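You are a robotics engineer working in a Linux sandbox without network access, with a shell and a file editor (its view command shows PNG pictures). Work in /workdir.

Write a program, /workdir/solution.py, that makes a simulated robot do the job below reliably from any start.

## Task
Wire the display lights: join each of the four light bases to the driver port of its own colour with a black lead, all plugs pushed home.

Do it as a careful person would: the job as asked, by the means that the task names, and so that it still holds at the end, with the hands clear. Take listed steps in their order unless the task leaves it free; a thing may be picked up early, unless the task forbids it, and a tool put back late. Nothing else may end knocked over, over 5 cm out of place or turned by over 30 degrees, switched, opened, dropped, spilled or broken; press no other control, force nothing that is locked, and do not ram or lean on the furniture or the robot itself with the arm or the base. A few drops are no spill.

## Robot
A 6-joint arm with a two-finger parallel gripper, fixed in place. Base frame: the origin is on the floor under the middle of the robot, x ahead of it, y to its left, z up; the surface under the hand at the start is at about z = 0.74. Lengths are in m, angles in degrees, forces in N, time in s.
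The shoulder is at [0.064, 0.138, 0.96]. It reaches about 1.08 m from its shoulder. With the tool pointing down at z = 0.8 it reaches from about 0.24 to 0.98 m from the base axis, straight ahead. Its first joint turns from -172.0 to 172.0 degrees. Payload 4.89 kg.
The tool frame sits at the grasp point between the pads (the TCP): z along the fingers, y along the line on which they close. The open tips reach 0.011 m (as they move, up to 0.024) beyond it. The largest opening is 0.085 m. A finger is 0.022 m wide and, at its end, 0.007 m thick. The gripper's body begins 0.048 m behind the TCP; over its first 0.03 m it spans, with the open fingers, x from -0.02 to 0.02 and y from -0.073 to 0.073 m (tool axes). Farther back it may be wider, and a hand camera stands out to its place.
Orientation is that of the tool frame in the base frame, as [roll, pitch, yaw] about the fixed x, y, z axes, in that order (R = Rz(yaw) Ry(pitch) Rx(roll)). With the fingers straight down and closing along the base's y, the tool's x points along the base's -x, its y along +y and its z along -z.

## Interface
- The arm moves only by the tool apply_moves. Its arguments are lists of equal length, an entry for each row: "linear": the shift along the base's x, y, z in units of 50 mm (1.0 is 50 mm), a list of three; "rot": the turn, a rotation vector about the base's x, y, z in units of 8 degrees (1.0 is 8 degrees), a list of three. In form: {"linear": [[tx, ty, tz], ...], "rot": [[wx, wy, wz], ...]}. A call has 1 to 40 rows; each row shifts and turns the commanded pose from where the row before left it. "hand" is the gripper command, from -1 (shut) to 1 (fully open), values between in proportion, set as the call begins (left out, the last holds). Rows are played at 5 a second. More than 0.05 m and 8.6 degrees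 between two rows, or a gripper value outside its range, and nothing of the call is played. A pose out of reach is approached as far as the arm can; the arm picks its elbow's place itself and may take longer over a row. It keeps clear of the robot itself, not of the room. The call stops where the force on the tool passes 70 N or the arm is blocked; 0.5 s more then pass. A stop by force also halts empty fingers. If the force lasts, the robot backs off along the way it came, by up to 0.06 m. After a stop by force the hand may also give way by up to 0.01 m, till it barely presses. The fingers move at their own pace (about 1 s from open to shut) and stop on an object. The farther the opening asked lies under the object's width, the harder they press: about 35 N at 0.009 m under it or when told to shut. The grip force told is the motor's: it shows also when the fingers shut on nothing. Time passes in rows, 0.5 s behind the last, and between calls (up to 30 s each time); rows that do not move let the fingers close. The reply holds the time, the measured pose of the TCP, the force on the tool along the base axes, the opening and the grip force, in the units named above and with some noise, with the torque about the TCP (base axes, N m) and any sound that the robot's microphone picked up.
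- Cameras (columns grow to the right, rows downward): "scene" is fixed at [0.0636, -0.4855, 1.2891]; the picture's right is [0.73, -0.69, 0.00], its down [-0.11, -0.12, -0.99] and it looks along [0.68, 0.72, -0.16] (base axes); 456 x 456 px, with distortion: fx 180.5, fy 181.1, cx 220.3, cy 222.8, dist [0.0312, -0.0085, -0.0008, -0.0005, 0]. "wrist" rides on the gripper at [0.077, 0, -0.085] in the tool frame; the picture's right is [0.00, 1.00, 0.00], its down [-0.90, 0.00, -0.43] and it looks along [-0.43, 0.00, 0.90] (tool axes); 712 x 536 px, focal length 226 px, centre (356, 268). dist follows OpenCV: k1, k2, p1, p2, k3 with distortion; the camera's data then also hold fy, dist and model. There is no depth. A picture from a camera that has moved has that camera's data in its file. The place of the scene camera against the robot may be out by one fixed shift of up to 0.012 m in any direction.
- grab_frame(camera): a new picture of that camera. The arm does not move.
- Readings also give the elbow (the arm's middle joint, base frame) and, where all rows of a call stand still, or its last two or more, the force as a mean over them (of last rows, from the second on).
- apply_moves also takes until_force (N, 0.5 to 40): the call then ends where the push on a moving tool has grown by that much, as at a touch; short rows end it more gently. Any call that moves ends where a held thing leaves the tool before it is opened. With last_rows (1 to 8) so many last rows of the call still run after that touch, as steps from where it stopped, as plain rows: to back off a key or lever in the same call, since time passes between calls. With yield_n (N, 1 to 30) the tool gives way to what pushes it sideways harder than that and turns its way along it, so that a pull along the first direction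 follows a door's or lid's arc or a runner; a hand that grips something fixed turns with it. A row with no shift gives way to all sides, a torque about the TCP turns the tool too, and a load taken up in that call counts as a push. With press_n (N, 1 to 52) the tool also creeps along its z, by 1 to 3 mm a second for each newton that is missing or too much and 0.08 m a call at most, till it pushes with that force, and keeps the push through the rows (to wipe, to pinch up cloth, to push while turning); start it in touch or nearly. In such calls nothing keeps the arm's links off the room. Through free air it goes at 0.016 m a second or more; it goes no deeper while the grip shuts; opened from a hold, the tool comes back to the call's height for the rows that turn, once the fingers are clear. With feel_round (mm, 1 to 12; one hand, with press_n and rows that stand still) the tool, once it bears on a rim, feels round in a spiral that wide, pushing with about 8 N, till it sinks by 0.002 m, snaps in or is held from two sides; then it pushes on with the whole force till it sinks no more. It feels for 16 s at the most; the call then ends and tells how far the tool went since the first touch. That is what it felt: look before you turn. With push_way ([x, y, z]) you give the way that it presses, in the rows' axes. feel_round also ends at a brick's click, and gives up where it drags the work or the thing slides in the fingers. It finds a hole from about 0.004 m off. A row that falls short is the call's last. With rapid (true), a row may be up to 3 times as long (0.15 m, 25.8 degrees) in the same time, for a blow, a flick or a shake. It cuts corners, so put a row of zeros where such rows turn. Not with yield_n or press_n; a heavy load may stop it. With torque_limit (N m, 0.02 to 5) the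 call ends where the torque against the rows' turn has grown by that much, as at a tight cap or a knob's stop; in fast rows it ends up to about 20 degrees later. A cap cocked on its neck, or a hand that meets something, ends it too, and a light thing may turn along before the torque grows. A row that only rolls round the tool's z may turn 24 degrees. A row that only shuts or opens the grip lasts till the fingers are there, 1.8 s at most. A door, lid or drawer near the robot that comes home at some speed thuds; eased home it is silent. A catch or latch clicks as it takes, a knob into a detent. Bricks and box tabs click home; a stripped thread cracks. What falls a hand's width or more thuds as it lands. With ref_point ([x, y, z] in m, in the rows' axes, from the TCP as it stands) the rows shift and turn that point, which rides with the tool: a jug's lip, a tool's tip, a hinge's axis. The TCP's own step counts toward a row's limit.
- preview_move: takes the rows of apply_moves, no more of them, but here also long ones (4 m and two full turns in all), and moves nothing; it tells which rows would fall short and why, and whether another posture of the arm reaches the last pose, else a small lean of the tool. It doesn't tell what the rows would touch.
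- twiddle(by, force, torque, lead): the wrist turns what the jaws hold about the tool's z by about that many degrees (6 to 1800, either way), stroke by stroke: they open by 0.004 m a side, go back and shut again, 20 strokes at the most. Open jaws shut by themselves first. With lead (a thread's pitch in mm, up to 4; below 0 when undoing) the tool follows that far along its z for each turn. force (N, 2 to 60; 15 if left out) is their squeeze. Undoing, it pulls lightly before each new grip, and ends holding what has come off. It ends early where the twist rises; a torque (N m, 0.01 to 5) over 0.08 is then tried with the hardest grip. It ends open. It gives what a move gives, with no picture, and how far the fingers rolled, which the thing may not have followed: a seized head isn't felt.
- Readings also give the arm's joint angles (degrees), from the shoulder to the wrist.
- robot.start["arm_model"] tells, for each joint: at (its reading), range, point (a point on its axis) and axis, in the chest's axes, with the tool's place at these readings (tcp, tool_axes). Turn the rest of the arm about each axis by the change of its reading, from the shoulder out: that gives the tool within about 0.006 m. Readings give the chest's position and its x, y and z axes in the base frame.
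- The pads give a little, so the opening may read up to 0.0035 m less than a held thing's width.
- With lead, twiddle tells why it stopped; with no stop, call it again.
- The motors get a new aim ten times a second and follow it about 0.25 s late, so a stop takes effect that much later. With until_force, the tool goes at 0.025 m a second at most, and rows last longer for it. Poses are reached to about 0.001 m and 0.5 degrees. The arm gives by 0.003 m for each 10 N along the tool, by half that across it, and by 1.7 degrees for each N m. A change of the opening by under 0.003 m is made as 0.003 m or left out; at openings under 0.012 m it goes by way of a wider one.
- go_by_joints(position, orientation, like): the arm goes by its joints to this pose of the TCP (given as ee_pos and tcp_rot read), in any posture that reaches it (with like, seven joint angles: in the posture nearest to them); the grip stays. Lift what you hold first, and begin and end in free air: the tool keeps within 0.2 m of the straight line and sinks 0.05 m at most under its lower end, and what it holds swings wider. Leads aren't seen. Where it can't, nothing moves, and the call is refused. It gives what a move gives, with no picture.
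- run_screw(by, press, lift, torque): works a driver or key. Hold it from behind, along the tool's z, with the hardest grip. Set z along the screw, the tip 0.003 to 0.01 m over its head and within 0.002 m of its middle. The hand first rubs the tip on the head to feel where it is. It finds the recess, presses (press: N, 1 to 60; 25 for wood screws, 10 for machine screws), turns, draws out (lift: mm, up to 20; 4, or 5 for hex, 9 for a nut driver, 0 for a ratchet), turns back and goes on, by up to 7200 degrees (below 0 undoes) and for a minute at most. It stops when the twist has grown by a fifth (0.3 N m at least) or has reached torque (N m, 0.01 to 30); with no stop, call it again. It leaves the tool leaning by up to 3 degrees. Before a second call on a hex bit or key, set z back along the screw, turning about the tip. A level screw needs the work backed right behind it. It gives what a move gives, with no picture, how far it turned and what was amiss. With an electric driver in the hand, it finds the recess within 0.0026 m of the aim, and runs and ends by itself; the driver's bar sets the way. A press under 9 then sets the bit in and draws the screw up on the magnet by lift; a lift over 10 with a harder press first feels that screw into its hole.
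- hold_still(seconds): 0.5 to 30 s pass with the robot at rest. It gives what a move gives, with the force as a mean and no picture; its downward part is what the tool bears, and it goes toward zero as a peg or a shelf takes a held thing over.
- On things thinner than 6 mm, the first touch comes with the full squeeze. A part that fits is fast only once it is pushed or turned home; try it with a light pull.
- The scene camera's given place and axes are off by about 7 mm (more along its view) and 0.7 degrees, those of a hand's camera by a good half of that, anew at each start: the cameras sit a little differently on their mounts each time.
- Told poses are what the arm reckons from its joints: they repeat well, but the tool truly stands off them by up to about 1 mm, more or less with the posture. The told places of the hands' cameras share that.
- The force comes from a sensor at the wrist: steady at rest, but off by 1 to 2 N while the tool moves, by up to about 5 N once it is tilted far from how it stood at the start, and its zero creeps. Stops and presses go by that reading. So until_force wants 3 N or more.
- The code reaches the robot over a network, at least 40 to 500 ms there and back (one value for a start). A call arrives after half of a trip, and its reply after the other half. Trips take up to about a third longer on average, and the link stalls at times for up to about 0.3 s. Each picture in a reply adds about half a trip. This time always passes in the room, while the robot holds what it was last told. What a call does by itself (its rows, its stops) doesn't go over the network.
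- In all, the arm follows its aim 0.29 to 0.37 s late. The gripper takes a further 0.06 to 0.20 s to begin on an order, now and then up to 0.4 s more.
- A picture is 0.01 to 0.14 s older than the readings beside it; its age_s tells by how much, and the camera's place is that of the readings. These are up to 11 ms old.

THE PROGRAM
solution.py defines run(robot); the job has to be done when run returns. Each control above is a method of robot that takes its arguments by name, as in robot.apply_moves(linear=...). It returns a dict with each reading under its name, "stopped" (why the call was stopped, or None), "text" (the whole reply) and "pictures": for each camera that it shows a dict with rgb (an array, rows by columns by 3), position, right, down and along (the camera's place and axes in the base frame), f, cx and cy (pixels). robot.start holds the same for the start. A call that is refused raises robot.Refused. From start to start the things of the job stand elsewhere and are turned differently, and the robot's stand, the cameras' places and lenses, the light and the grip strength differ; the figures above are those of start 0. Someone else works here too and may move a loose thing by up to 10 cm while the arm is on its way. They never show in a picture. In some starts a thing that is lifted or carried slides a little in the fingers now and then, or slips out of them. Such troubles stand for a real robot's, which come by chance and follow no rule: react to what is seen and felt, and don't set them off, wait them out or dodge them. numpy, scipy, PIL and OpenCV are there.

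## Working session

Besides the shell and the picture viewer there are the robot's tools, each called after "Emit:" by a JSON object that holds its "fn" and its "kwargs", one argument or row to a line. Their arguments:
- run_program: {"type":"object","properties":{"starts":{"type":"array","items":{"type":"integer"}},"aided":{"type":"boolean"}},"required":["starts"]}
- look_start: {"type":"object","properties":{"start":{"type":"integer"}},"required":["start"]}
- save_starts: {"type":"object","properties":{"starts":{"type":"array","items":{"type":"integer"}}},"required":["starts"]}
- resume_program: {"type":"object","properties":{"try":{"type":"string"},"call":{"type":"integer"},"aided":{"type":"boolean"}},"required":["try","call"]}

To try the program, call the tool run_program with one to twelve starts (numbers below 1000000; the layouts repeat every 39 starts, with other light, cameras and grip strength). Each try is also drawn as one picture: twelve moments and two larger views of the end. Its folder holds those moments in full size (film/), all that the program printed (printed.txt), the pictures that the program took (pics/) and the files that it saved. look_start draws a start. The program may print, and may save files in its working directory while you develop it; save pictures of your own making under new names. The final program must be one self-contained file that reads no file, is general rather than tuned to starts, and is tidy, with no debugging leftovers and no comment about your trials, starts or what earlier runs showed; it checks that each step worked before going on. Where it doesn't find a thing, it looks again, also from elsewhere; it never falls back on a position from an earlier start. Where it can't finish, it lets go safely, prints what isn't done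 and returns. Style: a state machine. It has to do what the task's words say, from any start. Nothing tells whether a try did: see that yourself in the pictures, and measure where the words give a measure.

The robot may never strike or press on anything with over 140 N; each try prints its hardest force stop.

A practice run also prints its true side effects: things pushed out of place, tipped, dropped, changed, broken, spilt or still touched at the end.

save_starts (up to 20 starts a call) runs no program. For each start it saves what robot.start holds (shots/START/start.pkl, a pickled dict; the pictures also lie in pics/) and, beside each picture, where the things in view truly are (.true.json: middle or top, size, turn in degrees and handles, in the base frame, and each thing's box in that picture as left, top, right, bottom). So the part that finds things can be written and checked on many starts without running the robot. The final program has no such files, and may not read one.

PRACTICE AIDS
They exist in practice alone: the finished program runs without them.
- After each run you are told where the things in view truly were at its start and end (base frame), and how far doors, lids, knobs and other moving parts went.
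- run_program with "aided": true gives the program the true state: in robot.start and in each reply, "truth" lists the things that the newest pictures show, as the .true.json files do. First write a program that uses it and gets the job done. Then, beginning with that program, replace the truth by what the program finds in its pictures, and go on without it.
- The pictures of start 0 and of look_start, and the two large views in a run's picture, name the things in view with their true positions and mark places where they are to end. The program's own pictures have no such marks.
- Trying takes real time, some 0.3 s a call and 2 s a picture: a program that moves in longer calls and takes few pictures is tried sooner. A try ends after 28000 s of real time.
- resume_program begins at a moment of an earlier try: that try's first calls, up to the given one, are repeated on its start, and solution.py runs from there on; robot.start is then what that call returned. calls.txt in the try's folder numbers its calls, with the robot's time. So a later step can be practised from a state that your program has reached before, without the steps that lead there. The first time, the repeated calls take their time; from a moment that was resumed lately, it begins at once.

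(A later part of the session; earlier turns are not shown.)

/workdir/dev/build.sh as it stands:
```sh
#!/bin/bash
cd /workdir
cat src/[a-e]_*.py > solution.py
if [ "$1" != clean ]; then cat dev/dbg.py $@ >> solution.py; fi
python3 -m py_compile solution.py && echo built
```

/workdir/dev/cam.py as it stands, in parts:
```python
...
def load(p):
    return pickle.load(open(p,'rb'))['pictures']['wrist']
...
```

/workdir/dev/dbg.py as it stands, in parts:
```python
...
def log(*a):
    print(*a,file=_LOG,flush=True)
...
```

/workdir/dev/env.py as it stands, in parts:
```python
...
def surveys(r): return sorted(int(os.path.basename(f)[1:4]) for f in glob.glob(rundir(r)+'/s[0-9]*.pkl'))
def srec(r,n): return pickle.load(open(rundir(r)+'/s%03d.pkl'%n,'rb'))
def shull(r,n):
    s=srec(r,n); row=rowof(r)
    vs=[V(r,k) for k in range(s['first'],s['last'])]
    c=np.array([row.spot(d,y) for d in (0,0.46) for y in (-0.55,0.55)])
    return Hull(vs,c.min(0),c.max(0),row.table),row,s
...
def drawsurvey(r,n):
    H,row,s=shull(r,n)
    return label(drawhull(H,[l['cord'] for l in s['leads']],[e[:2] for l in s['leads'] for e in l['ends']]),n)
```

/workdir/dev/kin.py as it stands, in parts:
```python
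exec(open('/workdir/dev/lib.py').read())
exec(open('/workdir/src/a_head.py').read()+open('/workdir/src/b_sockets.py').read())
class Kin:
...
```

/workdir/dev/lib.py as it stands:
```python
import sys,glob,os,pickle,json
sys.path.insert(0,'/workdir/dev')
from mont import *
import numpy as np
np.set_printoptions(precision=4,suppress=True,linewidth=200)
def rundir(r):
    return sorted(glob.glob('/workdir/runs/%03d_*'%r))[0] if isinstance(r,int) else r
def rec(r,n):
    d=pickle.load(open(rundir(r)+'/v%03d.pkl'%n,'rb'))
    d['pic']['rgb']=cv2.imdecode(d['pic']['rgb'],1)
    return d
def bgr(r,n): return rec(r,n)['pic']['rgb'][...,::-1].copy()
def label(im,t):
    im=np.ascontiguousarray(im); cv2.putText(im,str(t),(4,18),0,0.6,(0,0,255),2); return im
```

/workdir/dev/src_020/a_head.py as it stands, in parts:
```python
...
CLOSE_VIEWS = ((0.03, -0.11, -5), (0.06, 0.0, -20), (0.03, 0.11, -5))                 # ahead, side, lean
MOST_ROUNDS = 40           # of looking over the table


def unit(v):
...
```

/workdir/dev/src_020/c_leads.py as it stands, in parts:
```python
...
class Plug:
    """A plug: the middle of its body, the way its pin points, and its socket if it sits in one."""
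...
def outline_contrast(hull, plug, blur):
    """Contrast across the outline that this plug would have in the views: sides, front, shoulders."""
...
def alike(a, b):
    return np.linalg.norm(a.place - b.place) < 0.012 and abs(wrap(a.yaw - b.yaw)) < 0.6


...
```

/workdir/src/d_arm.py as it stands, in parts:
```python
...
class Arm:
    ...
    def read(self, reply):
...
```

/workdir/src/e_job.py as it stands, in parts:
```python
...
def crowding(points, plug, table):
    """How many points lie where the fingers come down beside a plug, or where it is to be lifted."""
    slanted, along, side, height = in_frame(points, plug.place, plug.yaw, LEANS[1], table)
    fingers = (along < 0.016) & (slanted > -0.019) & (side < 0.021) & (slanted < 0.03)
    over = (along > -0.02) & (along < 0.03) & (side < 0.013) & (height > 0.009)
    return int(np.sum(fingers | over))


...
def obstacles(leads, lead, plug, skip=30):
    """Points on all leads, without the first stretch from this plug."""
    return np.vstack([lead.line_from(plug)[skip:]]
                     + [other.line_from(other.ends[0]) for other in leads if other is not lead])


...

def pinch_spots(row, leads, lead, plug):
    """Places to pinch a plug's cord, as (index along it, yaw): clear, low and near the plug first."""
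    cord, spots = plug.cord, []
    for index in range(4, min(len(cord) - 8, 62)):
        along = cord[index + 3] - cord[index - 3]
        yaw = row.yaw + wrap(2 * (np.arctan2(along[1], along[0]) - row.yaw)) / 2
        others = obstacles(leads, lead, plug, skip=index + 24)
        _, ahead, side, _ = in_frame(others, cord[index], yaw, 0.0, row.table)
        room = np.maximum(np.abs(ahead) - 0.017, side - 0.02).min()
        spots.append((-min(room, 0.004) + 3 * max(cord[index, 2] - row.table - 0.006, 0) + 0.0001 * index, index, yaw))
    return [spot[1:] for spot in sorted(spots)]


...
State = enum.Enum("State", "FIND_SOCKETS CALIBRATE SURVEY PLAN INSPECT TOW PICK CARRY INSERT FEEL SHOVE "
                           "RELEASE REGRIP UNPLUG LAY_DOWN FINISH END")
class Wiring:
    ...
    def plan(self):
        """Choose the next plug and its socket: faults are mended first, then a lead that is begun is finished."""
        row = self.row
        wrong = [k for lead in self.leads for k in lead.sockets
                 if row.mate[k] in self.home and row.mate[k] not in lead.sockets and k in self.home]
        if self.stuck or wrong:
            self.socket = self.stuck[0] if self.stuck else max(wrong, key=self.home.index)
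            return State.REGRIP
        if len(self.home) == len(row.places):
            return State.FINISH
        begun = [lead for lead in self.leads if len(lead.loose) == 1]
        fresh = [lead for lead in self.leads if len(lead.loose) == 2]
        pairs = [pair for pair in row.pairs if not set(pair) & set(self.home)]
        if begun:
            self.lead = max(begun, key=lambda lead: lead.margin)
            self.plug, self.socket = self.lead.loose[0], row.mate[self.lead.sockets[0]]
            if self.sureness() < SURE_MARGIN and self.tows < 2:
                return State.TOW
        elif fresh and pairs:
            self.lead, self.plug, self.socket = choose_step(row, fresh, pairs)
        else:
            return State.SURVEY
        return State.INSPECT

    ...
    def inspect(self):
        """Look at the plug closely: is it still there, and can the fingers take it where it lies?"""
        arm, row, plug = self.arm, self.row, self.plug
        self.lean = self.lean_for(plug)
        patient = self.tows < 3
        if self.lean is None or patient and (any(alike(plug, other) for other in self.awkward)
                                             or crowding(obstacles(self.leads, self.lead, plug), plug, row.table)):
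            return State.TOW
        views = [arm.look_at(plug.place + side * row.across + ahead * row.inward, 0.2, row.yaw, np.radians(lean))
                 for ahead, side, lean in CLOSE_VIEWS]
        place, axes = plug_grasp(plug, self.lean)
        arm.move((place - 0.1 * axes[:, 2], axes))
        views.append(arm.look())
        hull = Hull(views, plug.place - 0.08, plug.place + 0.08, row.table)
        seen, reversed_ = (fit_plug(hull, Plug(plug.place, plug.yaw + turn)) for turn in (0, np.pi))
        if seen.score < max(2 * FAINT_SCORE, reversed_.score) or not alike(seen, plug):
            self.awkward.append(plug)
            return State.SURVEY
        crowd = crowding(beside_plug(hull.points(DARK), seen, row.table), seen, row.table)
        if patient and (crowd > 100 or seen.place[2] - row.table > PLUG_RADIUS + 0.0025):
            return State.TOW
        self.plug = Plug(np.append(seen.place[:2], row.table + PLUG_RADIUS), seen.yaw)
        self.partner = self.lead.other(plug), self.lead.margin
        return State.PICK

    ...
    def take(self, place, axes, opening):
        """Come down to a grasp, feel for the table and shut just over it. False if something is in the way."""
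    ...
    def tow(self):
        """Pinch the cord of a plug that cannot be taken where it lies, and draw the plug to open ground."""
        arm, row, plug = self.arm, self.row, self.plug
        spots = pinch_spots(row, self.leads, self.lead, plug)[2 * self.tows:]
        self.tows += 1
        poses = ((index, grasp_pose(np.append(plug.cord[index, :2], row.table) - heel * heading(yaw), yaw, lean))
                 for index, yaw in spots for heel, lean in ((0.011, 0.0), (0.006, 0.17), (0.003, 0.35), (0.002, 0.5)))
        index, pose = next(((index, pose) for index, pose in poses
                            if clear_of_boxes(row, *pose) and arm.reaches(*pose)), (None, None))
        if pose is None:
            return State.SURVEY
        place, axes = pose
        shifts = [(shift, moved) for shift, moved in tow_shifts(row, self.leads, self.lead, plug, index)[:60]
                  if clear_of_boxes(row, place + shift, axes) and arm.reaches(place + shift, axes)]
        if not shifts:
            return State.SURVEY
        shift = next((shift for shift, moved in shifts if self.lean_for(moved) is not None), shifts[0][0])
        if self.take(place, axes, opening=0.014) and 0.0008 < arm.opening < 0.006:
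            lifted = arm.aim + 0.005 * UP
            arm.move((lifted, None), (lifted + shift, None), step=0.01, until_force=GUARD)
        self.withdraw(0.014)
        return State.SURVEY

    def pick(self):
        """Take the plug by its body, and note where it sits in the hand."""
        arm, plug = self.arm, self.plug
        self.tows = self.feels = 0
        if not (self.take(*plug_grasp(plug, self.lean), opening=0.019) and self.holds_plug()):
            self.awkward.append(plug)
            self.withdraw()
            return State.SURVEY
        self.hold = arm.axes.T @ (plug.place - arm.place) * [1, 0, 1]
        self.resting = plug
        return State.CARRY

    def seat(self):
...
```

```bash
cd /workdir && cat src/b_sockets.py && cat src/c_leads.py
```

```text
# ---------------------------------------------------------------------------------------------
# Sockets
# ---------------------------------------------------------------------------------------------
def fit_circle(points):
    """Middle, radius and inliers of the circle through most of these 2-D points."""
    keep = np.ones(len(points), bool)
    for _ in range(6):
        terms = np.column_stack([2 * points[keep], np.ones(keep.sum())])
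        solution = np.linalg.lstsq(terms, (points[keep] ** 2).sum(1), rcond=None)[0]
        middle = solution[:2]
        radius = np.sqrt(max(solution[2] + middle @ middle, 1e-12))
        error = np.abs(np.linalg.norm(points - middle, axis=1) - radius)
        keep = error <= max(2.5 * np.median(error[keep]), 0.01 * radius)
    return middle, radius, error


def measure_disc(view, guess, inward):
    """Fit the rim of a socket's coloured disc on the upright face through `guess`.

    Returns the disc's middle on that face, its radius and its colour, or None."""
    across = np.cross(UP, inward)
    angles = np.linspace(0, 2 * np.pi, 48, endpoint=False)
    spokes = np.column_stack([np.cos(angles), np.sin(angles)])
    radii = np.linspace(0.55, 1.4, 52) * DISC_RADIUS
    middle = np.array(guess, float)
    for _ in range(4):
        flat = spokes[:, None] * radii[:, None]
        colours = view.sample(middle + flat[..., :1] * across + flat[..., 1:] * UP)
        colour = np.median(colours[:, :8].reshape(-1, 3), axis=0)
        face = np.median(colours[:, -8:].reshape(-1, 3), axis=0)
        contrast = face - colour
        if np.linalg.norm(contrast) < 0.2 * np.linalg.norm(face) + 8:
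            return None
        level = (colours - colour) @ contrast / (contrast @ contrast)
        stray = np.linalg.norm(colours - colour - level[..., None] * contrast, axis=2)
        rim = []
        for spoke, row, off in zip(spokes, level, stray):
            k = int(np.argmax(row > 0.5))
            if k > 0 and row[k:].max() > 0.75 and off[max(k - 6, 0):k + 6].max() < 0.25 * np.linalg.norm(face):
                rim.append(spoke * np.interp(0.5, row[k - 1:k + 1], radii[k - 1:k + 1]))
        if len(rim) < 16:
            return None
        shift, radius, error = fit_circle(np.array(rim))
        if np.linalg.norm(shift) > DISC_RADIUS:
            return None
        middle = middle + shift[0] * across + shift[1] * UP
    tolerance = max(0.0004, 0.45 * view.pixel_size(middle))
    if (error < tolerance).sum() < 36 or abs(radius / DISC_RADIUS - 1) > 0.2:
        return None
    hole = view.sample(middle[None, None])[0, 0]
    return dict(place=middle, radius=radius, colour=colour / face, hole=hole.max() / colour.max())


def find_discs(view, inward, height):
    """All socket discs in a picture, placed by the height at which they are expected."""
    smooth = cv2.GaussianBlur(view.rgb, (0, 0), 0.8)
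    chroma = np.ptp(smooth, axis=2) / (smooth.max(2) + 20)
    discs = []
    for threshold in (0.45, 0.35, 0.25, 0.55, 0.18):
        count, _, stats, middles = cv2.connectedComponentsWithStats((chroma > threshold).astype(np.uint8))
        for k in range(1, count):
            if view.rays(middles[k])[2] > -0.05:
                continue
            guess = view.at_height(middles[k], height)
            expected = 2 * DISC_RADIUS / view.pixel_size(guess)
            if not 0.6 < stats[k, cv2.CC_STAT_WIDTH] / expected < 2.2 or stats[k, cv2.CC_STAT_AREA] < 20:
                continue
            if any(np.linalg.norm(guess - d["place"]) < 1.5 * DISC_RADIUS for d in discs):
                continue
            disc = measure_disc(view, guess, inward)
            if disc and disc["hole"] < 0.9:
                disc["place"] = view.at_height(view.project(disc["place"]), height)
                discs.append(disc)
    return discs


def pairings(items):
    """Every way to split the items into pairs."""
    if not items:
        yield []
        return
    for k in range(1, len(items)):
        for rest in pairings(items[1:k] + items[k + 1:]):
            yield [(items[0], items[k])] + rest


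def colour_gap(a, b):
    return float(np.linalg.norm(unit(a) - unit(b)))


def row_direction(places):
    """Level direction into the faces of a row of sockets."""
    flat = places[:, :2] - places[:, :2].mean(0)
    normal = np.linalg.svd(flat)[2][1]
    return np.append(normal * np.sign(normal @ places[:, :2].mean(0)), 0.0)


def adjust_bundle(views, sightings, places, mount):
    """Solve for the camera's mount and the sockets' places from (view, socket, pixel) sightings."""
    spread = np.array([0.005] * 3 + [0.01] * 3)
    start = np.array(places)

    def misfit(x):
        for view in views:
            view.set_mount(x[:6])
        points = x[6:].reshape(-1, 3)
        errors = [view.project(points[k]) - pixel for view, k, pixel in sightings]
        return np.concatenate([np.ravel(errors) / 0.3, x[:6] / spread, (points - start).ravel() / 0.02])

    fit = least_squares(misfit, np.concatenate([mount, start.ravel()]), loss="soft_l1", x_scale=0.001)
    errors = misfit(fit.x)[:2 * len(sightings)] * 0.3
    return fit.x[:6], fit.x[6:].reshape(-1, 3), float(np.sqrt(np.mean(errors ** 2)))


class Row:
    """The row of eight sockets: their places, which two share a colour, and the way into their faces."""

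    def __init__(self, places, colours):
        self.middle = places.mean(0)
        self.places = np.column_stack([places[:, :2], np.full(len(places), self.middle[2])])
        self.inward = row_direction(places)
        self.across = np.cross(UP, self.inward)
        self.yaw = float(np.arctan2(self.inward[1], self.inward[0]))
        self.table = self.middle[2] - SOCKET_HEIGHT
        self.pairs = min(pairings(list(range(len(places)))),
                         key=lambda pairs: sum(colour_gap(colours[a], colours[b]) for a, b in pairs))
        self.mate = {a: b for pair in self.pairs for a, b in (pair, pair[::-1])}

    def depth(self, points):
        """How far points lie in front of the faces."""
        return (self.middle - points) @ self.inward

    def spot(self, depth, side, height=0.0):
        return self.middle - depth * self.inward + side * self.across + (height - SOCKET_HEIGHT) * UP

    def arch(self, pair):
        """The curve, seen from above, in which a lead will hang between two sockets."""
        a, b = (self.places[k] - (2 * PLUG_HALF + BOOT_LENGTH) * self.inward for k in pair)
        t = np.linspace(0, 1, 40)[:, None]
        curves = [a + (b - a) * (3 - 2 * t) * t ** 2 - 3 * reach * t * (1 - t) * self.inward
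                  for reach in np.arange(0.02, 0.26, 0.005)]
        return min(curves, key=lambda curve: abs(np.linalg.norm(np.diff(curve, axis=0), axis=1).sum()
                                                 - 0.97 * CORD_LENGTH))[:, :2]

# ---------------------------------------------------------------------------------------------
# Leads
# ---------------------------------------------------------------------------------------------
def gripper_mask(view):
    """Pixels that the open gripper covers."""
    half = [(0, 138), (62, 138), (66, 20), (100, 20), (150, 72), (185, 88), (240, 92), (400, 225), (400, 400), (0, 400)]
    outline = np.array(half + [(-u, v) for u, v in reversed(half)], float)
    shift = view.project(view.told_place + 0.1 * view.told_axes @ [0, 0.3, 1]) - view.middle - [0, 0.3 * view.focal]
    mask = np.zeros(view.rgb.shape[:2], np.uint8)
    cv2.fillPoly(mask, [np.int32(view.middle + shift + outline * view.focal / 226)], 1)
    return mask > 0


def darkness(view):
    """How much darker each pixel is than its surroundings, from 0 to 1."""
    light = cv2.GaussianBlur(view.rgb[..., 0] * 0.6 + view.rgb[..., 1] * 0.4, (0, 0), 0.6)
    small = cv2.resize(light, None, fx=0.5, fy=0.5, interpolation=cv2.INTER_AREA)
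    ground = cv2.morphologyEx(cv2.medianBlur(small, 5), cv2.MORPH_CLOSE,
                              cv2.getStructuringElement(cv2.MORPH_ELLIPSE, (23, 23)))
    ground = cv2.resize(cv2.GaussianBlur(ground, (0, 0), 2), light.shape[::-1])
    return np.clip(1 - light / np.maximum(ground, 1), 0, 1).astype(np.float32)


class Hull:
    """The space over the table in which every view sees something dark: the cords and plugs."""

    CELL = 0.001
    LAYER = 0.002
    LAYERS = 40

    def __init__(self, views, low, high, table):
        self.views, self.low, self.table = views, np.array(low[:2], float), table
        self.images = [darkness(view) for view in views]
        self.masks = [np.float32(~gripper_mask(view)) for view in views]
        rows, columns = (int(n) for n in np.ceil((np.array(high[:2]) - self.low) / self.CELL))
        self.dark = np.full((self.LAYERS, rows, columns), 255, np.uint8)
        self.seen = np.zeros(self.dark.shape, np.uint8)
        for view, image, mask in zip(views, self.images, self.masks):
            both = np.uint8(255 * np.dstack([image, mask]))
            lens = np.array([[view.focal, 0, view.middle[0]], [0, view.focal, view.middle[1]], [0, 0, 1]])
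            for k in range(self.LAYERS):
                corner = np.append(self.low, self.height(k)) - view.place
                warp = lens @ view.axes.T @ np.column_stack([[0, self.CELL, 0], [self.CELL, 0, 0], corner])
                layer = cv2.warpPerspective(both, warp, (columns, rows), flags=cv2.INTER_LINEAR | cv2.WARP_INVERSE_MAP)
                known = layer[..., 1] == 255
                np.minimum(self.dark[k], layer[..., 0], out=self.dark[k], where=known)
                self.seen[k] += known
        self.dark[self.seen == 0] = 0
        self.dark[4:][self.seen[4:] < 2] = 0

    def height(self, layer):
        return self.table + (layer + 1) * self.LAYER

    def at(self, points):
        """Darkness (0 to 1) at points in space."""
        cells = (points[..., :2] - self.low) / self.CELL
        layer = np.clip((points[..., 2] - self.table) / self.LAYER - 1, 0, self.LAYERS - 1)
        return ndimage.map_coordinates(self.dark, [layer, cells[..., 0], cells[..., 1]], order=1,
                                       output=np.float32) / 255

    def points(self, threshold):
        """The places of all cells darker than this."""
        layer, row, column = np.nonzero(self.dark > 255 * threshold)
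        return np.column_stack([self.low[0] + row * self.CELL, self.low[1] + column * self.CELL, self.height(layer)])


class Plug:
    """A plug: the middle of its body, the way its pin points, and its socket if it sits in one."""

    def __init__(self, place, yaw, pitch=0.0, score=0.0, socket=None):
        self.place, self.yaw, self.pitch = np.array(place, float), float(wrap(yaw)), float(pitch)
        self.score, self.socket = score, socket
        self.axis = heading(self.yaw) * np.cos(pitch) + UP * np.sin(pitch)
        self.tail = self.place - (PLUG_HALF + BOOT_LENGTH) * self.axis
        self.cord = None


def outline_contrast(hull, plug, blur):
    """Contrast across the outline that this plug would have in the views: sides, front, shoulders."""
    lengths = np.linspace(-0.8, 0.8, 5)[:, None] * PLUG_HALF
    widths = np.linspace(-0.7, 0.7, 4)[:, None] * PLUG_RADIUS
    found = []
    for view, image, mask in zip(hull.views, hull.images, hull.masks):
        sight = unit(plug.place - view.place)
        side = unit(np.cross(plug.axis, sight))
        ahead = np.cross(sight, side)
        bulge = np.sqrt(PLUG_RADIUS ** 2 - widths ** 2) * abs(plug.axis @ sight)
        line = plug.place + lengths * plug.axis
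        rear = plug.place - PLUG_HALF * plug.axis - 0.5 * PLUG_RADIUS * abs(plug.axis @ sight) * ahead
        edge = np.vstack([line + PLUG_RADIUS * side, line - PLUG_RADIUS * side,
                          plug.place + PLUG_HALF * plug.axis + widths * side + bulge * ahead,
                          rear + 0.85 * PLUG_RADIUS * side, rear - 0.85 * PLUG_RADIUS * side])
        outward = np.array([side] * 5 + [-side] * 5 + [ahead] * 4 + [-ahead] * 2)
        step = outward * max(blur, 1.2 * view.pixel_size(plug.place))
        pixels = view.project(np.array([edge - step, edge + step]))[..., ::-1].transpose(2, 0, 1)
        if ndimage.map_coordinates(mask, pixels, order=0).min() > 0:
            inside, outside = ndimage.map_coordinates(image, pixels, order=1)
            found.append((inside - outside, view.pixel_size(plug.place) ** -1))
    if not found:
        return np.zeros(16)
    return np.average([contrast for contrast, _ in found], axis=0, weights=[weight for _, weight in found])


def fit_plug(hull, plug):
    """Move a plug onto its outline in all views, down to how high and how level it lies."""
    units = np.array([0.001, 0.001, 0.001, 0.07, 0.07])
    best = np.array([*plug.place, plug.yaw, plug.pitch]) / units

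    def misfit(x, blur):
        x = x * units
        lifted = x[2] - hull.table - PLUG_RADIUS
        return 2 * abs(lifted) + 0.02 * abs(x[4]) - outline_contrast(hull, Plug(x[:3], x[3], x[4]), blur).mean()

    for blur, reach in ((0.0025, 1.5), (0.001, 0.6)):
        simplex = best + reach * np.vstack([np.zeros(5), np.eye(5)])
        best = minimize(misfit, best, args=(blur,), method="Nelder-Mead",
                        options=dict(initial_simplex=simplex, xatol=0.1, fatol=0.001, maxfev=120)).x
    x = best * units
    plug = Plug(x[:3], x[3], x[4])
    contrast = outline_contrast(hull, plug, 0.002)
    boot = hull.at(plug.place - (PLUG_HALF + np.array([[0.003], [0.006], [0.009]])) * plug.axis).mean()
    plug.score = float(min(contrast[:10].mean(), contrast[10:14].mean() + 0.05, boot - 0.1))
    return plug


def find_plugs(hull, allowed):
    """What may be loose plugs in the hull, the clearest first; `allowed` says which places may hold one."""
    body = np.array([(a, b) for a in (-10, -5, 0, 5, 10) for b in (-3.5, 0, 3.5)]) / 1000
    beside = np.array([(a, b) for a in (-10, 0, 10) for b in (-10, 10)]) / 1000
    front = np.array([(a, b) for a in (18, 21) for b in (-3.5, 0, 3.5)]) / 1000
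    boot = np.array([(-17, 0), (-20, 0), (-23, 0)]) / 1000
    guesses = []
    for layer in (2, 4, 7, 11, 15):
        thick = cv2.erode(hull.dark[layer], cv2.getStructuringElement(cv2.MORPH_ELLIPSE, (7, 7)))
        cells = np.argwhere(thick[::2, ::2] > 255 * 0.24) * 2
        places = np.column_stack([hull.low + cells * hull.CELL, np.full(len(cells), hull.height(layer))])
        places = places[allowed(places)]
        for yaw in np.radians(np.arange(0, 360, 10)) if len(places) else ():
            frame = np.array([heading(yaw), heading(yaw + np.pi / 2)])
            inner, outer, ahead, behind = (np.minimum(hull.at(places[:, None] + part @ frame) / 0.45, 1)
                                           for part in (body, beside, front, boot))
            score = (np.sort(inner, axis=1)[:, :8].mean(1) - 0.4 * outer.mean(1) - 0.4 * ahead.mean(1)
                     - 0.5 * (1 - behind.mean(1)) - 0.008 * layer)
            guesses += [(score[k], places[k], yaw) for k in np.nonzero(score > 0.15)[0]]
    plugs, tried = [], []
    for _, place, yaw in sorted(guesses, key=lambda guess: -guess[0]):
        guess = Plug(place, yaw)
        if len(tried) == 40 or any(alike(guess, other) for other in tried) or any(
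                other.score > CLEAR_SCORE and overlap(guess, other) for other in plugs):
            continue
        tried.append(guess)
        plug = fit_plug(hull, guess)
        if plug.score > FAINT_SCORE and allowed(plug.place):
            plugs.append(plug)
    kept = []
    for plug in sorted(plugs, key=lambda plug: -plug.score):
        if not any(alike(plug, other) or other.score > CLEAR_SCORE and overlap(plug, other) for other in kept):
            kept.append(plug)
    return kept[:12]


def alike(a, b):
    return np.linalg.norm(a.place - b.place) < 0.012 and abs(wrap(a.yaw - b.yaw)) < 0.6


def overlap(a, b):
    """Whether two plugs would take up the same room, seen from above."""
    lengths = np.linspace(-PLUG_HALF, PLUG_HALF, 7)[:, None]
    gaps = (a.place + lengths * a.axis)[:, None, :2] - (b.place + lengths * b.axis)[None, :, :2]
    return np.linalg.norm(gaps, axis=2).min() < 0.007


def trace_cord(hull, start, ends):
    """Follow the cord out of plug `start`: for each plug in `ends`, the cost and line of the best way there."""
    stride = 0.004
    turns, climbs = (grid.ravel() for grid in np.meshgrid(np.radians([0, -4, 4, -10, 10, -18, 18, -32, 32]),
                                                          [0, -0.001, 0.001, -0.0028, 0.0028]))
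    effort = 15 * turns ** 2 + 25 * np.abs(climbs)
    places = start.tail + np.array([[0.0], [-0.001], [0.001]]) * heading(start.yaw + np.pi / 2)
    yaws, costs = np.full(3, start.yaw + np.pi), np.zeros(3)
    history, arrivals = [(places, None)], [(np.inf, 0, 0)] * len(ends)
    for count in range(1, int(1.08 * CORD_LENGTH / stride)):
        parents = np.repeat(np.arange(len(yaws)), len(turns))
        yaws = (yaws[:, None] + turns).ravel()
        rise = np.tile(climbs, len(costs))
        run = np.sqrt(stride ** 2 - rise ** 2)
        places = places[parents] + np.column_stack([run * np.cos(yaws), run * np.sin(yaws), rise])
        places[:, 2] = np.maximum(places[:, 2], hull.table + CORD_RADIUS)
        missing = 2 * np.clip(1 - hull.at(places) / 0.5, 0, 1) ** 2
        costs = (costs[:, None] + effort).ravel() + missing
        keep = thin_out(places, yaws, costs + 12 * missing)
        places, yaws, costs = places[keep], yaws[keep], costs[keep]
        history.append((places, parents[keep]))
        for k, end in enumerate(ends):
            total = (costs + ((places - end.tail) ** 2).sum(1) / 0.004 ** 2 + 3 * wrap(yaws - end.yaw) ** 2
                     + ((count * stride - CORD_LENGTH) / 0.006) ** 2)
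            arrivals[k] = min(arrivals[k], (float(total.min()), count, int(total.argmin())))
    ways = []
    for cost, count, index in arrivals:
        line = []
        for places, parents in history[count::-1]:
            line.append(places[index])
            index = 0 if parents is None else parents[index]
        ways.append((cost, np.array(line[::-1])))
    return ways


def thin_out(places, yaws, costs):
    """Indices of the cheapest few of many partial ways, spread over different places and headings."""
    order = np.argsort(costs)
    order = order[costs[order] < costs[order[0]] + 45]
    for size, most in (([0.001, 0.001, 0.002, 0.1], 1), ([0.008, 0.008, 0.012, 0.8], 8)):
        cells = np.floor(np.column_stack([places[order], wrap(yaws[order])]) / size).astype(np.int64)
        keys = cells @ np.array([1, 1 << 14, 1 << 28, 1 << 42])
        ranked = np.argsort(keys, kind="stable")
        rank = np.arange(len(keys)) - np.searchsorted(keys[ranked], keys[ranked])
        order = order[np.sort(ranked[rank < most])]
    return order[:500]


class Lead:
    """Two plugs on one cord; `cost` tells how badly the pictures fit, `margin` how much worse any other reading."""

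    def __init__(self, ends, cost):
        self.ends, self.cost, self.margin = ends, cost, 0.0
        self.loose = [plug for plug in ends if plug.socket is None]
        self.sockets = [plug.socket for plug in ends if plug.socket is not None]

    def line_from(self, plug):
        """The whole lead as points about 4 mm apart, from this plug's pin to the other's."""
        lengths = np.arange(PLUG_HALF + PIN_LENGTH, -PLUG_HALF - BOOT_LENGTH, -0.004)[:, None]
        other = self.other(plug)
        return np.vstack([plug.place + lengths * plug.axis, plug.cord, other.place + lengths[::-1] * other.axis])

    def other(self, plug):
        return self.ends[self.ends[0] is plug]


def find_leads(hull, plugs, mate):
    """Pair the plugs into at most four leads, in the way that explains the cords best.

    Plugs in two sockets of one colour were put there as one lead, which counts in their favour. Two clear
    plugs that are left over beside three leads make the fourth."""
    ways = [trace_cord(hull, plug, plugs) for plug in plugs]
    options = []
    for a, b in itertools.combinations(range(len(plugs)), 2):
        low, high = sorted([ways[a][b][0], ways[b][a][0]])
        cost = low + 0.3 * min(high - low, 20) + sum(80 * max(CLEAR_SCORE - plugs[k].score, 0) for k in (a, b))
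        if plugs[a].socket is not None and mate[plugs[a].socket] == plugs[b].socket:
            cost = min(cost - 30, WORST_TRACE - 1)
        if cost < WORST_TRACE and not overlap(plugs[a], plugs[b]):
            options.append((cost, a, b))
    options = sorted(options)[:24]
    clash = [[a is b or overlap(a, b) and min(a.score, b.score) < CLEAR_SCORE for b in plugs] for a in plugs]
    readings = [(sum(WORST_TRACE - cost for cost, _, _ in chosen), chosen)
                for count in range(5) for chosen in itertools.combinations(options, count)
                if not any(clash[a][b] for one, two in itertools.combinations(chosen, 2)
                           for a in one[1:] for b in two[1:])]
    best, chosen = max(readings)
    leads = []
    for option in chosen:
        cost, a, b = option
        line = ways[a][b][1] if ways[a][b][0] < ways[b][a][0] else ways[b][a][1][::-1]
        plugs[a].cord, plugs[b].cord = line, line[::-1]
        leads.append(Lead((plugs[a], plugs[b]), cost))
        leads[-1].margin = best - max(worth for worth, others in readings if option not in others)
    spare = [k for k, plug in enumerate(plugs) if plug.cord is None and plug.score > CLEAR_SCORE]
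    if len(leads) == 3 and len(spare) == 2:
        a, b = spare
        plugs[a].cord, plugs[b].cord = ways[a][b][1], ways[b][a][1]
        leads.append(Lead((plugs[a], plugs[b]), WORST_TRACE))
        leads[-1].margin = min([lead.margin for lead in leads[:3] if lead.loose], default=WORST_TRACE)
    return leads
```

```bash
cd /workdir && cat dev/rep.py dev/f2.py; ls runs; du -sh runs; df -h /workdir | tail -1
```

```text
import sys,re,glob
exec(open('/workdir/dev/env.py').read())
AB=dict(FIND_SOCKETS='F',CALIBRATE='C',SURVEY='s',PLAN='',INSPECT='i',TOW='TOW',PICK='p',CARRY='c',INSERT='n',FEEL='FEEL',SHOVE='SHOVE',RELEASE='R ',REGRIP='REGRIP',UNPLUG='UNPLUG',LAY_DOWN='LAY',FINISH='end')
for r in sorted(sum([glob.glob('/workdir/runs/%s*'%a) for a in sys.argv[1:]],[])):
    L=open(r+'/log.txt').read().split('\n')
    seq=''.join(AB.get(l.split()[1],l.split()[1]) for l in L if l.startswith('< '))
    first=' '.join(re.findall(r' off=(\S+)',' '.join(L)))
    crowd=[int(float(x)) for x in re.findall(r'crowd=(\S+)',' '.join(L))]
    nl=[l.count('[(') for l in L if l.startswith('< SURVEY')]
    odd=sorted(set(re.sub(r'[-\d.]+','#',x)[:70] for l in L if l.startswith('  mv') for x in re.findall(r'''['"]((?:heard|stopped in|the )[^'"]*)['"]''',l) if 'snap' not in x and 'as much as was asked' not in x))
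    st=[l.split()[1] for l in L if l.startswith('  mv') and 'stopped in' in l and "'step': 0.0007" not in l and l.split()[1]!='insert']
    out=[];F=[];g=0
    for l in L:
        if l.startswith('  mv pushes'):
            F.append(-float(re.search(r'F \[\s*(\S+)',l).group(1))); g=re.search(r' w \S+ (\S+)',l).group(1)
        if l.startswith(('< INSERT','< SHOVE')):
            out.append('%.0f/%s'%(max(F+[0]),re.search(r'gap=(\S+)',l).group(1))); F=[]
    first=first.split()[-1:]+['grip',g]+out; first=' '.join(map(str,first))
    print(os.path.basename(r),seq,'\n   off',first,'leads',''.join(map(str,nl)),'stops',st,odd)

# fault injection
FAULTS={1:'turn',4:'near',6:'far'}
_P=[0]; _W=[0]
_pick=Wiring.pick; _carry=Wiring.carry; _plan=Wiring.plan
def pick(w):
    _P[0]+=1; log('FAULT',FAULTS.get(_P[0])); return _pick(w)
def plan(w):
    r=_plan(w)
    fresh=[l for l in w.leads if len(l.loose)==2]
    if r==State.INSPECT and len(w.home)==5 and fresh and not _W[0]:
        log('FAULT wrong'); w.lead=fresh[0]; w.plug=min(w.lead.ends,key=lambda p:np.linalg.norm(p.place-w.row.places[w.socket]))
    if len(w.home)==6: _W[0]=1
    return r
def carry(w):
    f=FAULTS.get(_P[0]); row=w.row; side=(w.resting.place-row.middle)@row.across
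    if f:
        if f=='turn': w.resting=Plug(row.spot(0.24,side,PLUG_RADIUS),np.radians(140)*(1 if (w.lead.other(w.lead.ends[0]).place+w.lead.ends[0].place-2*w.resting.place)[1]<0 else -1))
        if f=='near': w.resting=Plug(row.spot(0.028,side,PLUG_RADIUS),np.radians(15))
        if f=='far': w.resting=Plug(row.spot(0.30,side,PLUG_RADIUS),np.radians(70))
        w.arm.move((w.arm.aim+0.065*UP,None),step=0.008); return State.LAY_DOWN
    return _carry(w)
Wiring.pick,Wiring.carry,Wiring.plan=pick,carry,plan
MOST_ROUNDS=26
002_start1
004_start0
005_start0
006_start0
007_start11
007_start27
007_start3
007_start7
009_start27
009_start7
010_start27
011_start7
012_start7
013_start1
013_start14
013_start27
013_start3
013_start7
013_start9
014_start10
014_start12
014_start13
014_start2
014_start4
014_start5
014_start6
014_start8
015_start13
016_start13
017_start13
018_start13
019_start13
020_start13
020_start15
020_start16
020_start17
020_start18
020_start19
020_start20
020_start21
020_start22
020_start23
021_start141
021_start181
021_start221
021_start262
021_start302
021_start342
021_start382
021_start422
021_start462
021_start502
021_start542
021_start582
022_start0
022_start37
022_start38
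023_start11
023_start15
023_start17
023_start33
3.6G	runs
/dev/vda        252G  5.1G   77G   7% /
```

```bash
cd /workdir && cp -r src dev/src_023 && python3 - <<'E'
import re
def sub(f,a,b):
    s=open(f).read(); assert s.count(a)==1,(f,a,s.count(a)); open(f,'w').write(s.replace(a,b))
e='src/e_job.py'
sub(e,'''        if self.lean is None or patient and (any(alike(plug, other) for other in self.awkward)
                                             or crowding(obstacles(self.leads, self.lead, plug), plug, row.table)):
            return State.TOW
''','''        if (self.lean is None or any(alike(plug, other) for other in self.awkward)
                or patient and crowding(obstacles(self.leads, self.lead, plug), plug, row.table)):
            return State.TOW
''')
sub(e,'''def pinch_spots(row, leads, lead, plug):
    """Places to pinch a plug's cord, as (index along it, yaw): clear, low and near the plug first."""
    cord, spots = plug.cord, []
    for index in range(4, min(len(cord) - 8, 62)):
''','''def pinch_spots(row, leads, lead, plug, first):
    """Places to pinch a plug's cord from its point `first` on, as (index, yaw): clear, low and near ones first."""
    cord, spots = plug.cord, []
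    for index in range(first, min(len(cord) - 8, 62)):
''')
sub(e,'''        spots = pinch_spots(row, self.leads, self.lead, plug)[2 * self.tows:]
        self.tows += 1
''','''        spots = pinch_spots(row, self.leads, self.lead, plug, first=4 + 6 * (self.tows % 5))
        self.awkward = [other for other in self.awkward if not alike(other, plug)]
        self.tows += 1
''')
sub(e,'''        self.tows = self.feels = 0
        if not (self.take(''','''        if not (self.take(''')
sub(e,'''        self.resting = plug
        return State.CARRY''','''        self.resting = plug
        self.tows = self.feels = 0
        return State.CARRY''')
sub(e,'''        if begun:
            self.lead = max''','''        if begun and (self.tows < MOST_TOWS or not fresh):
            self.lead = max''')
sub('src/a_head.py','''MOST_ROUNDS = 40           # of looking over the table
''','''MOST_ROUNDS = 40           # of looking over the table
MOST_TOWS = 6              # of one plug, before another lead gets its turn
''')
sub('src/c_leads.py','''        return 2 * abs(lifted) + 0.02 * abs(x[4]) - outline_contrast(hull, Plug(x[:3], x[3], x[4]), blur).mean()
''','''        unlikely = 2 * abs(lifted) + 30 * max(-lifted - 0.001, 0) + 0.02 * abs(x[4])
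        return unlikely - outline_contrast(hull, Plug(x[:3], x[3], x[4]), blur).mean()
''')
E
cat dev/env.py; python3 dev/rep.py 020 021 023; ls dev; cat dev/t5.py
```

```text
exec(open('/workdir/dev/lib.py').read())
exec(''.join(open(f).read() for f in sorted(glob.glob('/workdir/src/[a-c]*.py'))))
import ast,time
def V(r,n):
    d=rec(r,n); v=View(d['pic'],d['mount']); v.truth=d['truth']; return v
def socks(r):
    for l in open(rundir(r)+'/log.txt'):
        if l.startswith('SOCK'): return np.array(ast.literal_eval(l[5:]))
def rowof(r): return Row(socks(r),np.eye(4)[[0,1,0,2,1,3,2,3]])
def surveys(r): return sorted(int(os.path.basename(f)[1:4]) for f in glob.glob(rundir(r)+'/s[0-9]*.pkl'))
def srec(r,n): return pickle.load(open(rundir(r)+'/s%03d.pkl'%n,'rb'))
def shull(r,n):
    s=srec(r,n); row=rowof(r)
    vs=[V(r,k) for k in range(s['first'],s['last'])]
    c=np.array([row.spot(d,y) for d in (0,0.46) for y in (-0.55,0.55)])
    return Hull(vs,c.min(0),c.max(0),row.table),row,s
def drawhull(H,cords=(),plugs=()):
    top=cv2.cvtColor(H.dark.max(0),cv2.COLOR_GRAY2BGR)
    px=lambda q:np.int32((np.asarray(q)[...,:2]-H.low)[...,::-1]*1000)
    for l,c in zip(cords,[(0,0,255),(0,255,0),(255,100,0),(0,255,255)]): cv2.polylines(top,[px(l)],0,c,1)
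    for p,y in plugs: cv2.arrowedLine(top,px(p),px(p+0.03*heading(y)),(255,0,255),1,tipLength=0.3)
    return top
def drawsurvey(r,n):
    H,row,s=shull(r,n)
    return label(drawhull(H,[l['cord'] for l in s['leads']],[e[:2] for l in s['leads'] for e in l['ends']]),n)
020_start13 FCsipcnR sipcnR sipcnR sipcnR siTOWsipcnR sipcnR sipcnR sipcnSHOVER send 
   off 1.8 grip 31.5 13/1.4 18/1.5 14/0.0 30/-2.0 18/-0.6 16/0.6 16/-0.7 20/-2.9 21/4.1 leads 4444444444 stops [] []
020_start15 FCsipcnR sipcnR sipcnR sipcnR sipcnR sipcnR sipcnR sipcnR send 
   off 0.3 grip 25.7 10/0.1 13/0.3 19/-0.6 11/1.2 10/1.6 22/-2.2 19/0.3 14/0.2 leads 444444444 stops [] []
020_start16 FCsipcnR sipcnR sipcnR sipcnR sipcnR sipcnR siTOWsipcnR sipcnR send 
   off -0.5 grip 44.1 20/1.4 20/1.1 16/1.1 9/1.2 16/1.8 16/0.4 9/0.0 17/0.4 leads 4444444444 stops [] []
020_start17 FCsipcnR sipcnR sipcnR sipcnR sipcnR sipcnR sipcnR sipcnR send 
   off 0.8 grip 31.8 11/-0.0 9/1.1 8/0.1 12/0.5 9/1.3 9/1.0 21/0.6 15/2.2 leads 444444444 stops [] []
020_start18 FCsipcnR sipcnR sipcnR sipcnR sipcnR sipcnR sipcnR siTOWsipcnR send 
   off 0.7 grip 27.0 20/1.2 11/1.4 20/-0.5 11/1.7 15/1.0 20/0.9 14/1.5 11/1.8 leads 4444444444 stops [] []
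020_start19 FCsipcnR sipcnR siTOWsipcnR sipcnR sipcnR sipcnR siTOWsipcnR sipcnR send 
   off -0.8 grip 38.4 17/0.5 11/1.0 15/0.0 12/0.8 10/1.4 11/1.5 15/1.0 15/0.7 leads 44444444444 stops [] []
020_start20 FCsipcnR sipcnR sipcnR sipcnR sipcnR siTOWsiTOWsipcnR sipcnR sipcnR send 
   off -0.8 grip 25.7 18/0.2 16/0.6 11/0.1 14/0.8 13/0.5 17/1.0 12/0.6 10/2.3 leads 44444444444 stops [] []
020_start21 FCsipcnR sipcnSHOVER sipcnR sipcnR sipcnR sipcnR sipcnR sipcnR send 
   off 0.4 grip 31.5 20/-1.7 23/-3.0 22/5.1 14/0.4 18/0.7 23/-2.0 20/1.4 21/0.5 19/-0.0 leads 444444444 stops [] []
020_start22 FCsipcnR sipcnR sipcnR sipcnR siTOWsipcnSHOVER sipcnR siTOWsipcnR sipcnR send 
   off 0.2 grip 28.0 21/-0.1 20/-0.3 10/0.9 23/-3.0 22/-2.9 17/4.7 21/-0.2 9/0.9 14/0.8 leads 44444444444 stops [] []
020_start23 FCsipcnR sipcnR sipcnR sipcnR sipcnR sipcnR sipcnSHOVER sipcnR send 
   off -0.2 grip 32.2 14/0.1 17/-0.4 13/0.6 15/1.0 12/1.0 21/0.0 21/-2.6 18/8.3 12/0.1 leads 444444444 stops [] []
021_start141 FCsipcnR sipcnR sipcnR sipcnR sipcnR siTOWsipcnR sipcnR sipcnR send 
   off -0.5 grip 27.9 15/0.6 20/0.1 11/0.7 10/-0.0 16/-0.0 10/1.4 17/1.1 21/0.0 leads 4444444444 stops [] []
021_start181 FCsipcnR sipcnR siTOWsipcnR sipcnR sipcnR sipcnR siTOWsipcnR sipcnR send 
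   off -0.1 grip 33.8 10/0.7 16/1.3 14/1.8 14/1.0 10/0.3 20/-0.5 11/1.4 11/0.9 leads 44444444444 stops [] []
021_start221 FCsipcnR sipcnR sipcnR siTOWsipcnR sipcnR sipcnR sipcnR sipcnR send 
   off -0.2 grip 38.9 15/0.5 9/1.6 10/-0.3 23/0.9 10/1.5 16/0.4 15/-0.4 9/1.8 leads 4444444444 stops [] []
021_start262 FCsipcnR sipcnR sipcnR sipcnR sipcnR sipcnR sipcnR siTOWsipcnR send 
   off 1.2 grip 24.8 12/1.0 17/0.6 10/-0.2 13/0.2 15/0.5 21/-1.5 14/1.0 17/-0.3 leads 4444444444 stops [] []
021_start302 FCsipcnR sipcnR sipcnR sipcnR sipcnR siTOWsipcnSHOVER sipcnR sipcnR send 
   off 0.8 grip 25.0 15/1.3 22/-0.8 19/1.0 15/0.4 20/0.7 24/-3.8 18/6.2 10/1.9 9/1.7 leads 4444444444 stops [] []
021_start342 FCsipcnR sipcnR sipcnR sipcnR sipcnR sipcnR sipcnR sipcnR send 
   off 1.1 grip 38.2 16/0.5 11/1.0 11/0.6 16/1.2 10/1.8 14/1.4 11/0.9 17/0.4 leads 444444444 stops [] []
021_start382 FCsipcnR sipcnR sipcnR sipcnR sipcnR sipcnR siTOWsipcnR siTOWsipcnR send 
   off 0.7 grip 31.7 20/1.1 11/-0.5 19/0.9 14/0.8 8/1.0 14/0.7 17/0.8 18/1.3 leads 44444444444 stops [] []
021_start422 FCsipcnR sipcnR sipcnR sipcnR sipcnR sipcnR siTOWsipcnR sipcnSHOVER send 
   off -0.4 grip 25.3 18/-0.1 22/-2.7 13/-0.0 11/0.2 13/1.1 12/0.1 15/1.0 26/-2.6 18/6.3 leads 4444444444 stops [] []
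021_start462 FCsipcnR sipcnR sipcnR sipcnR sipcnR sipcnR sipcnR sipcnR send 
   off 1.2 grip 41.0 13/1.1 19/0.7 12/1.9 11/0.6 18/1.5 15/1.4 19/1.0 17/1.6 leads 444444444 stops [] []
021_start502 FCsipcnR sipcnR sipcnR sipcnR sipcnR siTOWsTOWsipcnR sipcnR sipcnR send 
   off -0.1 grip 25.5 9/1.0 18/0.2 9/-0.3 17/1.1 12/0.2 8/1.7 20/-2.3 15/0.6 leads 44444444444 stops [] []
021_start542 FCsipcnR sipcnR sipcnR sipcnR sipcnR siTOWsipcnR siTOWsipcnR sipcnR send 
   off 0.2 grip 32.0 13/0.8 20/1.1 14/-0.1 10/1.3 11/1.2 21/-0.6 8/0.7 18/0.7 leads 44444444444 stops [] []
021_start582 FCsipcnR sipcnR sipcnR sipcnR sipcnSHOVER sipcnR sipcnR siTOWsiTOWsipcnR send 
   off 0.3 grip 35.8 20/-0.8 16/1.1 14/1.1 17/-0.4 23/-2.5 24/5.2 10/1.1 10/1.1 16/1.3 leads 44444444444 stops [] []
023_start11 FCsipLAYsipcnR sTOWsipcnR sipLAYsipcnR sipLAYsiTOWsiTOWsiTOWsipcnR siTOWsipcnR sipcnR sREGRIPUNPLUGLAYsipcnR sipcnR sipcnR send 
   off -1.0 grip 39.2 14/0.1 20/1.2 11/0.6 18/0.5 22/0.2 10/-0.2 10/1.1 21/0.3 10/0.4 leads 4444444444444444444 stops ['come_down', 'come_down'] ['heard: pop']
023_start15 FCsipLAYsiTOWsiTOWsipcnR sipcnR sipLAYsipcnR sipLAYsTOWsisiTOWsipcnR sipcnR siTOWsiTOWsiTOWsipcnR sREGRIPUNPLUGLAYsiTOWsipcnR sipcnR sipcnR send 
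   off 0.9 grip 25.4 9/1.7 14/1.9 20/0.8 10/1.4 9/1.3 13/-0.4 22/-1.6 13/0.8 19/1.9 leads 44444444444444444444444 stops [] ['heard: pop']
023_start17 FCsipLAYsipcnR sipcnR sipLAYsipcnR sipLAYsTOWsTOWsisisiTOWsisisisisisisisipcnR sipcnR sTOWsTOWsipcnR sREGRIPUNPLUGLAYsTOWsTOWend 
   off 1.3 grip 31.9 8/0.9 8/1.0 13/2.6 12/2.9 9/0.3 13/1.5 leads 44444444444444444434444444 stops ['come_down', 'come_down', 'come_down', 'come_down', 'come_down'] ['heard: pop']
023_start33 FCsipLAYsipcnR sipcnR sipLAYsiTOWsipcnR sipLAYsipcnR sipcnR siTOWsipcnR sREGRIPUNPLUGLAYsipcnR siTOWsipcnR sipcnR send 
   off 0.4 grip 35.0 16/0.8 21/-0.1 24/-0.2 16/0.5 15/0.0 16/1.5 14/0.6 18/1.4 19/0.9 leads 44444444444444444 stops [] ['heard: pop']
ba0.py
base.py
build.sh
cal.py
cam.py
chk.py
dbg.py
env.py
f1.py
f2.py
kin.py
lib.py
m0.png
m10.png
m20.png
mont.py
rep.py
sh.sh
src_013
src_020
src_023
t1.py
t2.py
t3.py
t4.py
t5.py
tr.py
v.png
x0.py
x1.py
x2.py
exec(open('/workdir/dev/env.py').read())
for r in sorted(glob.glob('/workdir/runs/01[34]*')+glob.glob('/workdir/runs/02[0-3]*')):
    st=int(r.split('start')[1]); fs=[f for k in os.listdir('/workdir/shots') if int(k)%39==st%39 for f in glob.glob('/workdir/shots/%s/pics/*.true.json'%k)]
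    T=np.array([t['centre'] for f in fs for t in json.load(open(f))['things'] if t['name']=='lead plug'])
    s=srec(r,surveys(r)[0]); P=np.array([e[0] for l in s['leads'] for e in l['ends']])
    if not len(T): print(r,'no shot'); continue
    d=np.linalg.norm(T[:,None,:2]-P[None,:,:2],axis=2).min(1)
    if d.max()>0.006: print(r[-12:],np.round(d*1000))
```

```bash
cd /workdir && cat > dev/t6.py <<'E'
exec(open('/workdir/dev/env.py').read())
ims=[]
for r in ['/workdir/runs/021_start262','/workdir/runs/022_start38']:
    st=int(r.split('start')[1]); fs=[f for k in os.listdir('/workdir/shots') if int(k)%39==st%39 for f in glob.glob('/workdir/shots/%s/pics/*.true.json'%k)]
    T=np.array([t['centre'] for f in fs for t in json.load(open(f))['things'] if t['name']=='lead plug'])
    n=surveys(r)[0]
    s=srec(r,n); P=np.array([e[0] for l in s['leads'] for e in l['ends']])
    d=np.linalg.norm(T[:,None,:2]-P[None,:,:2],axis=2)
    k=d.min(1).argmax(); print(r,fs,T[k],P[d[k].argmin()])
    print([l for l in open(r+'/log.txt') if l.startswith('< SURVEY')][:3])
    H,row,s=shull(r,n)
    im=drawsurvey(r,n)
    px=lambda q:np.int32((np.asarray(q)[...,:2]-H.low)[...,::-1]*1000)
    for t in T: cv2.circle(im,tuple(int(x) for x in px(t)),4,(0,160,255),-1)
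    ims.append(im)
h=min(i.shape[1] for i in ims)
cv2.imwrite('/workdir/dev/v.png',np.vstack([i[:,:h] for i in ims]))
E
python3 dev/t6.py; dev/build.sh dev/f2.py
```

```text
/workdir/runs/021_start262 ['/workdir/shots/28/pics/000_wrist.true.json', '/workdir/shots/28/pics/000_scene.true.json'] [0.618 0.303 0.746] [0.6011 0.2987 0.7427]
['< SURVEY PLAN v7-13 cpu8.6 home [] stuck [] [(0.7598 -0.1609 0.7458 y-10 p0 s0.46 kNone) (0.7815 -0.0392 0.7458 y-10 p0 s0.45 kNone) c5.6 m84.4] [(0.7245 0.0711 0.7460 y7 p0 s0.43 kNone) (0.7070 0.1939 0.7459 y7 p0 s0.43 kNone) c7.2 m82.8] [(0.7638 0.2796 0.7457 y-7 p0 s0.45 kNone) (0.7794 0.4023 0.7458 y-6 p0 s0.41 kNone) c13.3 m76.7] [(0.5842 0.4230 0.7460 y15 p0 s0.37 kNone) (0.6011 0.2987 0.7427 y-136 p6 s0.33 kNone) c70.7 m19.3]\n', '< SURVEY PLAN v18-24 cpu7.3 home [5] stuck [] [(0.5843 0.4230 0.7460 y15 p0 s0.38 kNone) (0.6462 0.2800 0.7461 y6 p-1 s0.37 kNone) c5.1 m78.0] [(0.7243 0.0711 0.7459 y7 p0 s0.44 kNone) (0.7071 0.1938 0.7458 y8 p0 s0.43 kNone) c6.7 m83.3] [(0.7600 -0.1612 0.7456 y-10 p0 s0.50 kNone) (0.7815 -0.0390 0.7456 y-10 p0 s0.42 kNone) c7.6 m82.4] [(0.8058 0.2628 0.7802 y0 p0 s1.00 k5) (0.7774 0.4035 0.7459 y-11 p0 s0.42 kNone) c11.2 m78.8]\n', '< SURVEY PLAN v29-35 cpu9.7 home [5, 7] stuck [] [(0.8058 0.2628 0.7802 y0 p0 s1.00 k5) (0.8055 0.4899 0.7802 y0 p0 s1.00 k7) c-20.8 m110.8] [(0.7600 -0.1612 0.7459 y-10 p0 s0.48 kNone) (0.7815 -0.0392 0.7456 y-10 p0 s0.42 kNone) c6.3 m83.7] [(0.7244 0.0710 0.7460 y7 p0 s0.44 kNone) (0.7072 0.1936 0.7457 y7 p0 s0.43 kNone) c7.9 m82.1] [(0.5844 0.4232 0.7457 y15 p0 s0.39 kNone) (0.6712 0.3421 0.7458 y20 p0 s0.24 kNone) c12.2 m39.4]\n']
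/workdir/runs/022_start38 ['/workdir/shots/38/pics/000_wrist.true.json', '/workdir/shots/38/pics/000_scene.true.json'] [ 0.817 -0.134  0.746] [ 0.7841 -0.145   0.7446]
['< SURVEY PLAN v7-13 cpu9.2 home [] stuck [] [(0.7144 0.4021 0.7454 y9 p0 s0.46 kNone) (0.7355 0.2803 0.7455 y9 p0 s0.45 kNone) c6.5 m51.3] [(0.7725 0.1906 0.7456 y-2 p0 s0.49 kNone) (0.7779 0.3143 0.7454 y-2 p0 s0.42 kNone) c6.9 m83.1] [(0.7113 0.4577 0.7456 y-9 p0 s0.44 kNone) (0.6898 0.3367 0.7456 y-10 p0 s0.42 kNone) c7.8 m51.3] [(0.7748 -0.0153 0.7459 y20 p0 s0.40 kNone) (0.7841 -0.1450 0.7446 y-145 p12 s0.16 kNone) c51.5 m38.5]\n', '< SURVEY PLAN v18-24 cpu11.5 home [] stuck [] [(0.7143 0.4023 0.7453 y9 p0 s0.45 kNone) (0.7355 0.2799 0.7453 y9 p0 s0.41 kNone) c6.3 m83.7] [(0.7113 0.4580 0.7451 y-9 p0 s0.43 kNone) (0.6900 0.3368 0.7453 y-10 p0 s0.41 kNone) c6.8 m83.2] [(0.7724 0.1905 0.7454 y-2 p0 s0.46 kNone) (0.7901 0.2921 0.7456 y-11 p0 s0.39 kNone) c7.9 m82.1] [(0.7747 -0.0155 0.7458 y19 p0 s0.41 kNone) (0.8140 -0.1306 0.7469 y9 p-3 s0.26 kNone) c12.9 m18.5]\n', '< SURVEY PLAN v29-35 cpu8.9 home [4] stuck [] [(0.7145 0.4022 0.7452 y8 p0 s0.45 kNone) (0.7356 0.2799 0.7453 y8 p0 s0.44 kNone) c6.9 m77.5] [(0.7113 0.4579 0.7453 y-9 p0 s0.45 kNone) (0.6899 0.3368 0.7454 y-10 p0 s0.42 kNone) c7.0 m77.5] [(0.8058 0.2724 0.7797 y0 p0 s1.00 k4) (0.7723 0.1902 0.7455 y-3 p0 s0.46 kNone) c11.5 m78.5] [(0.7746 -0.0153 0.7459 y19 p0 s0.41 kNone) (0.8131 -0.1284 0.7478 y54 p11 s0.19 kNone) c20.6 m69.4]\n']
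built
```

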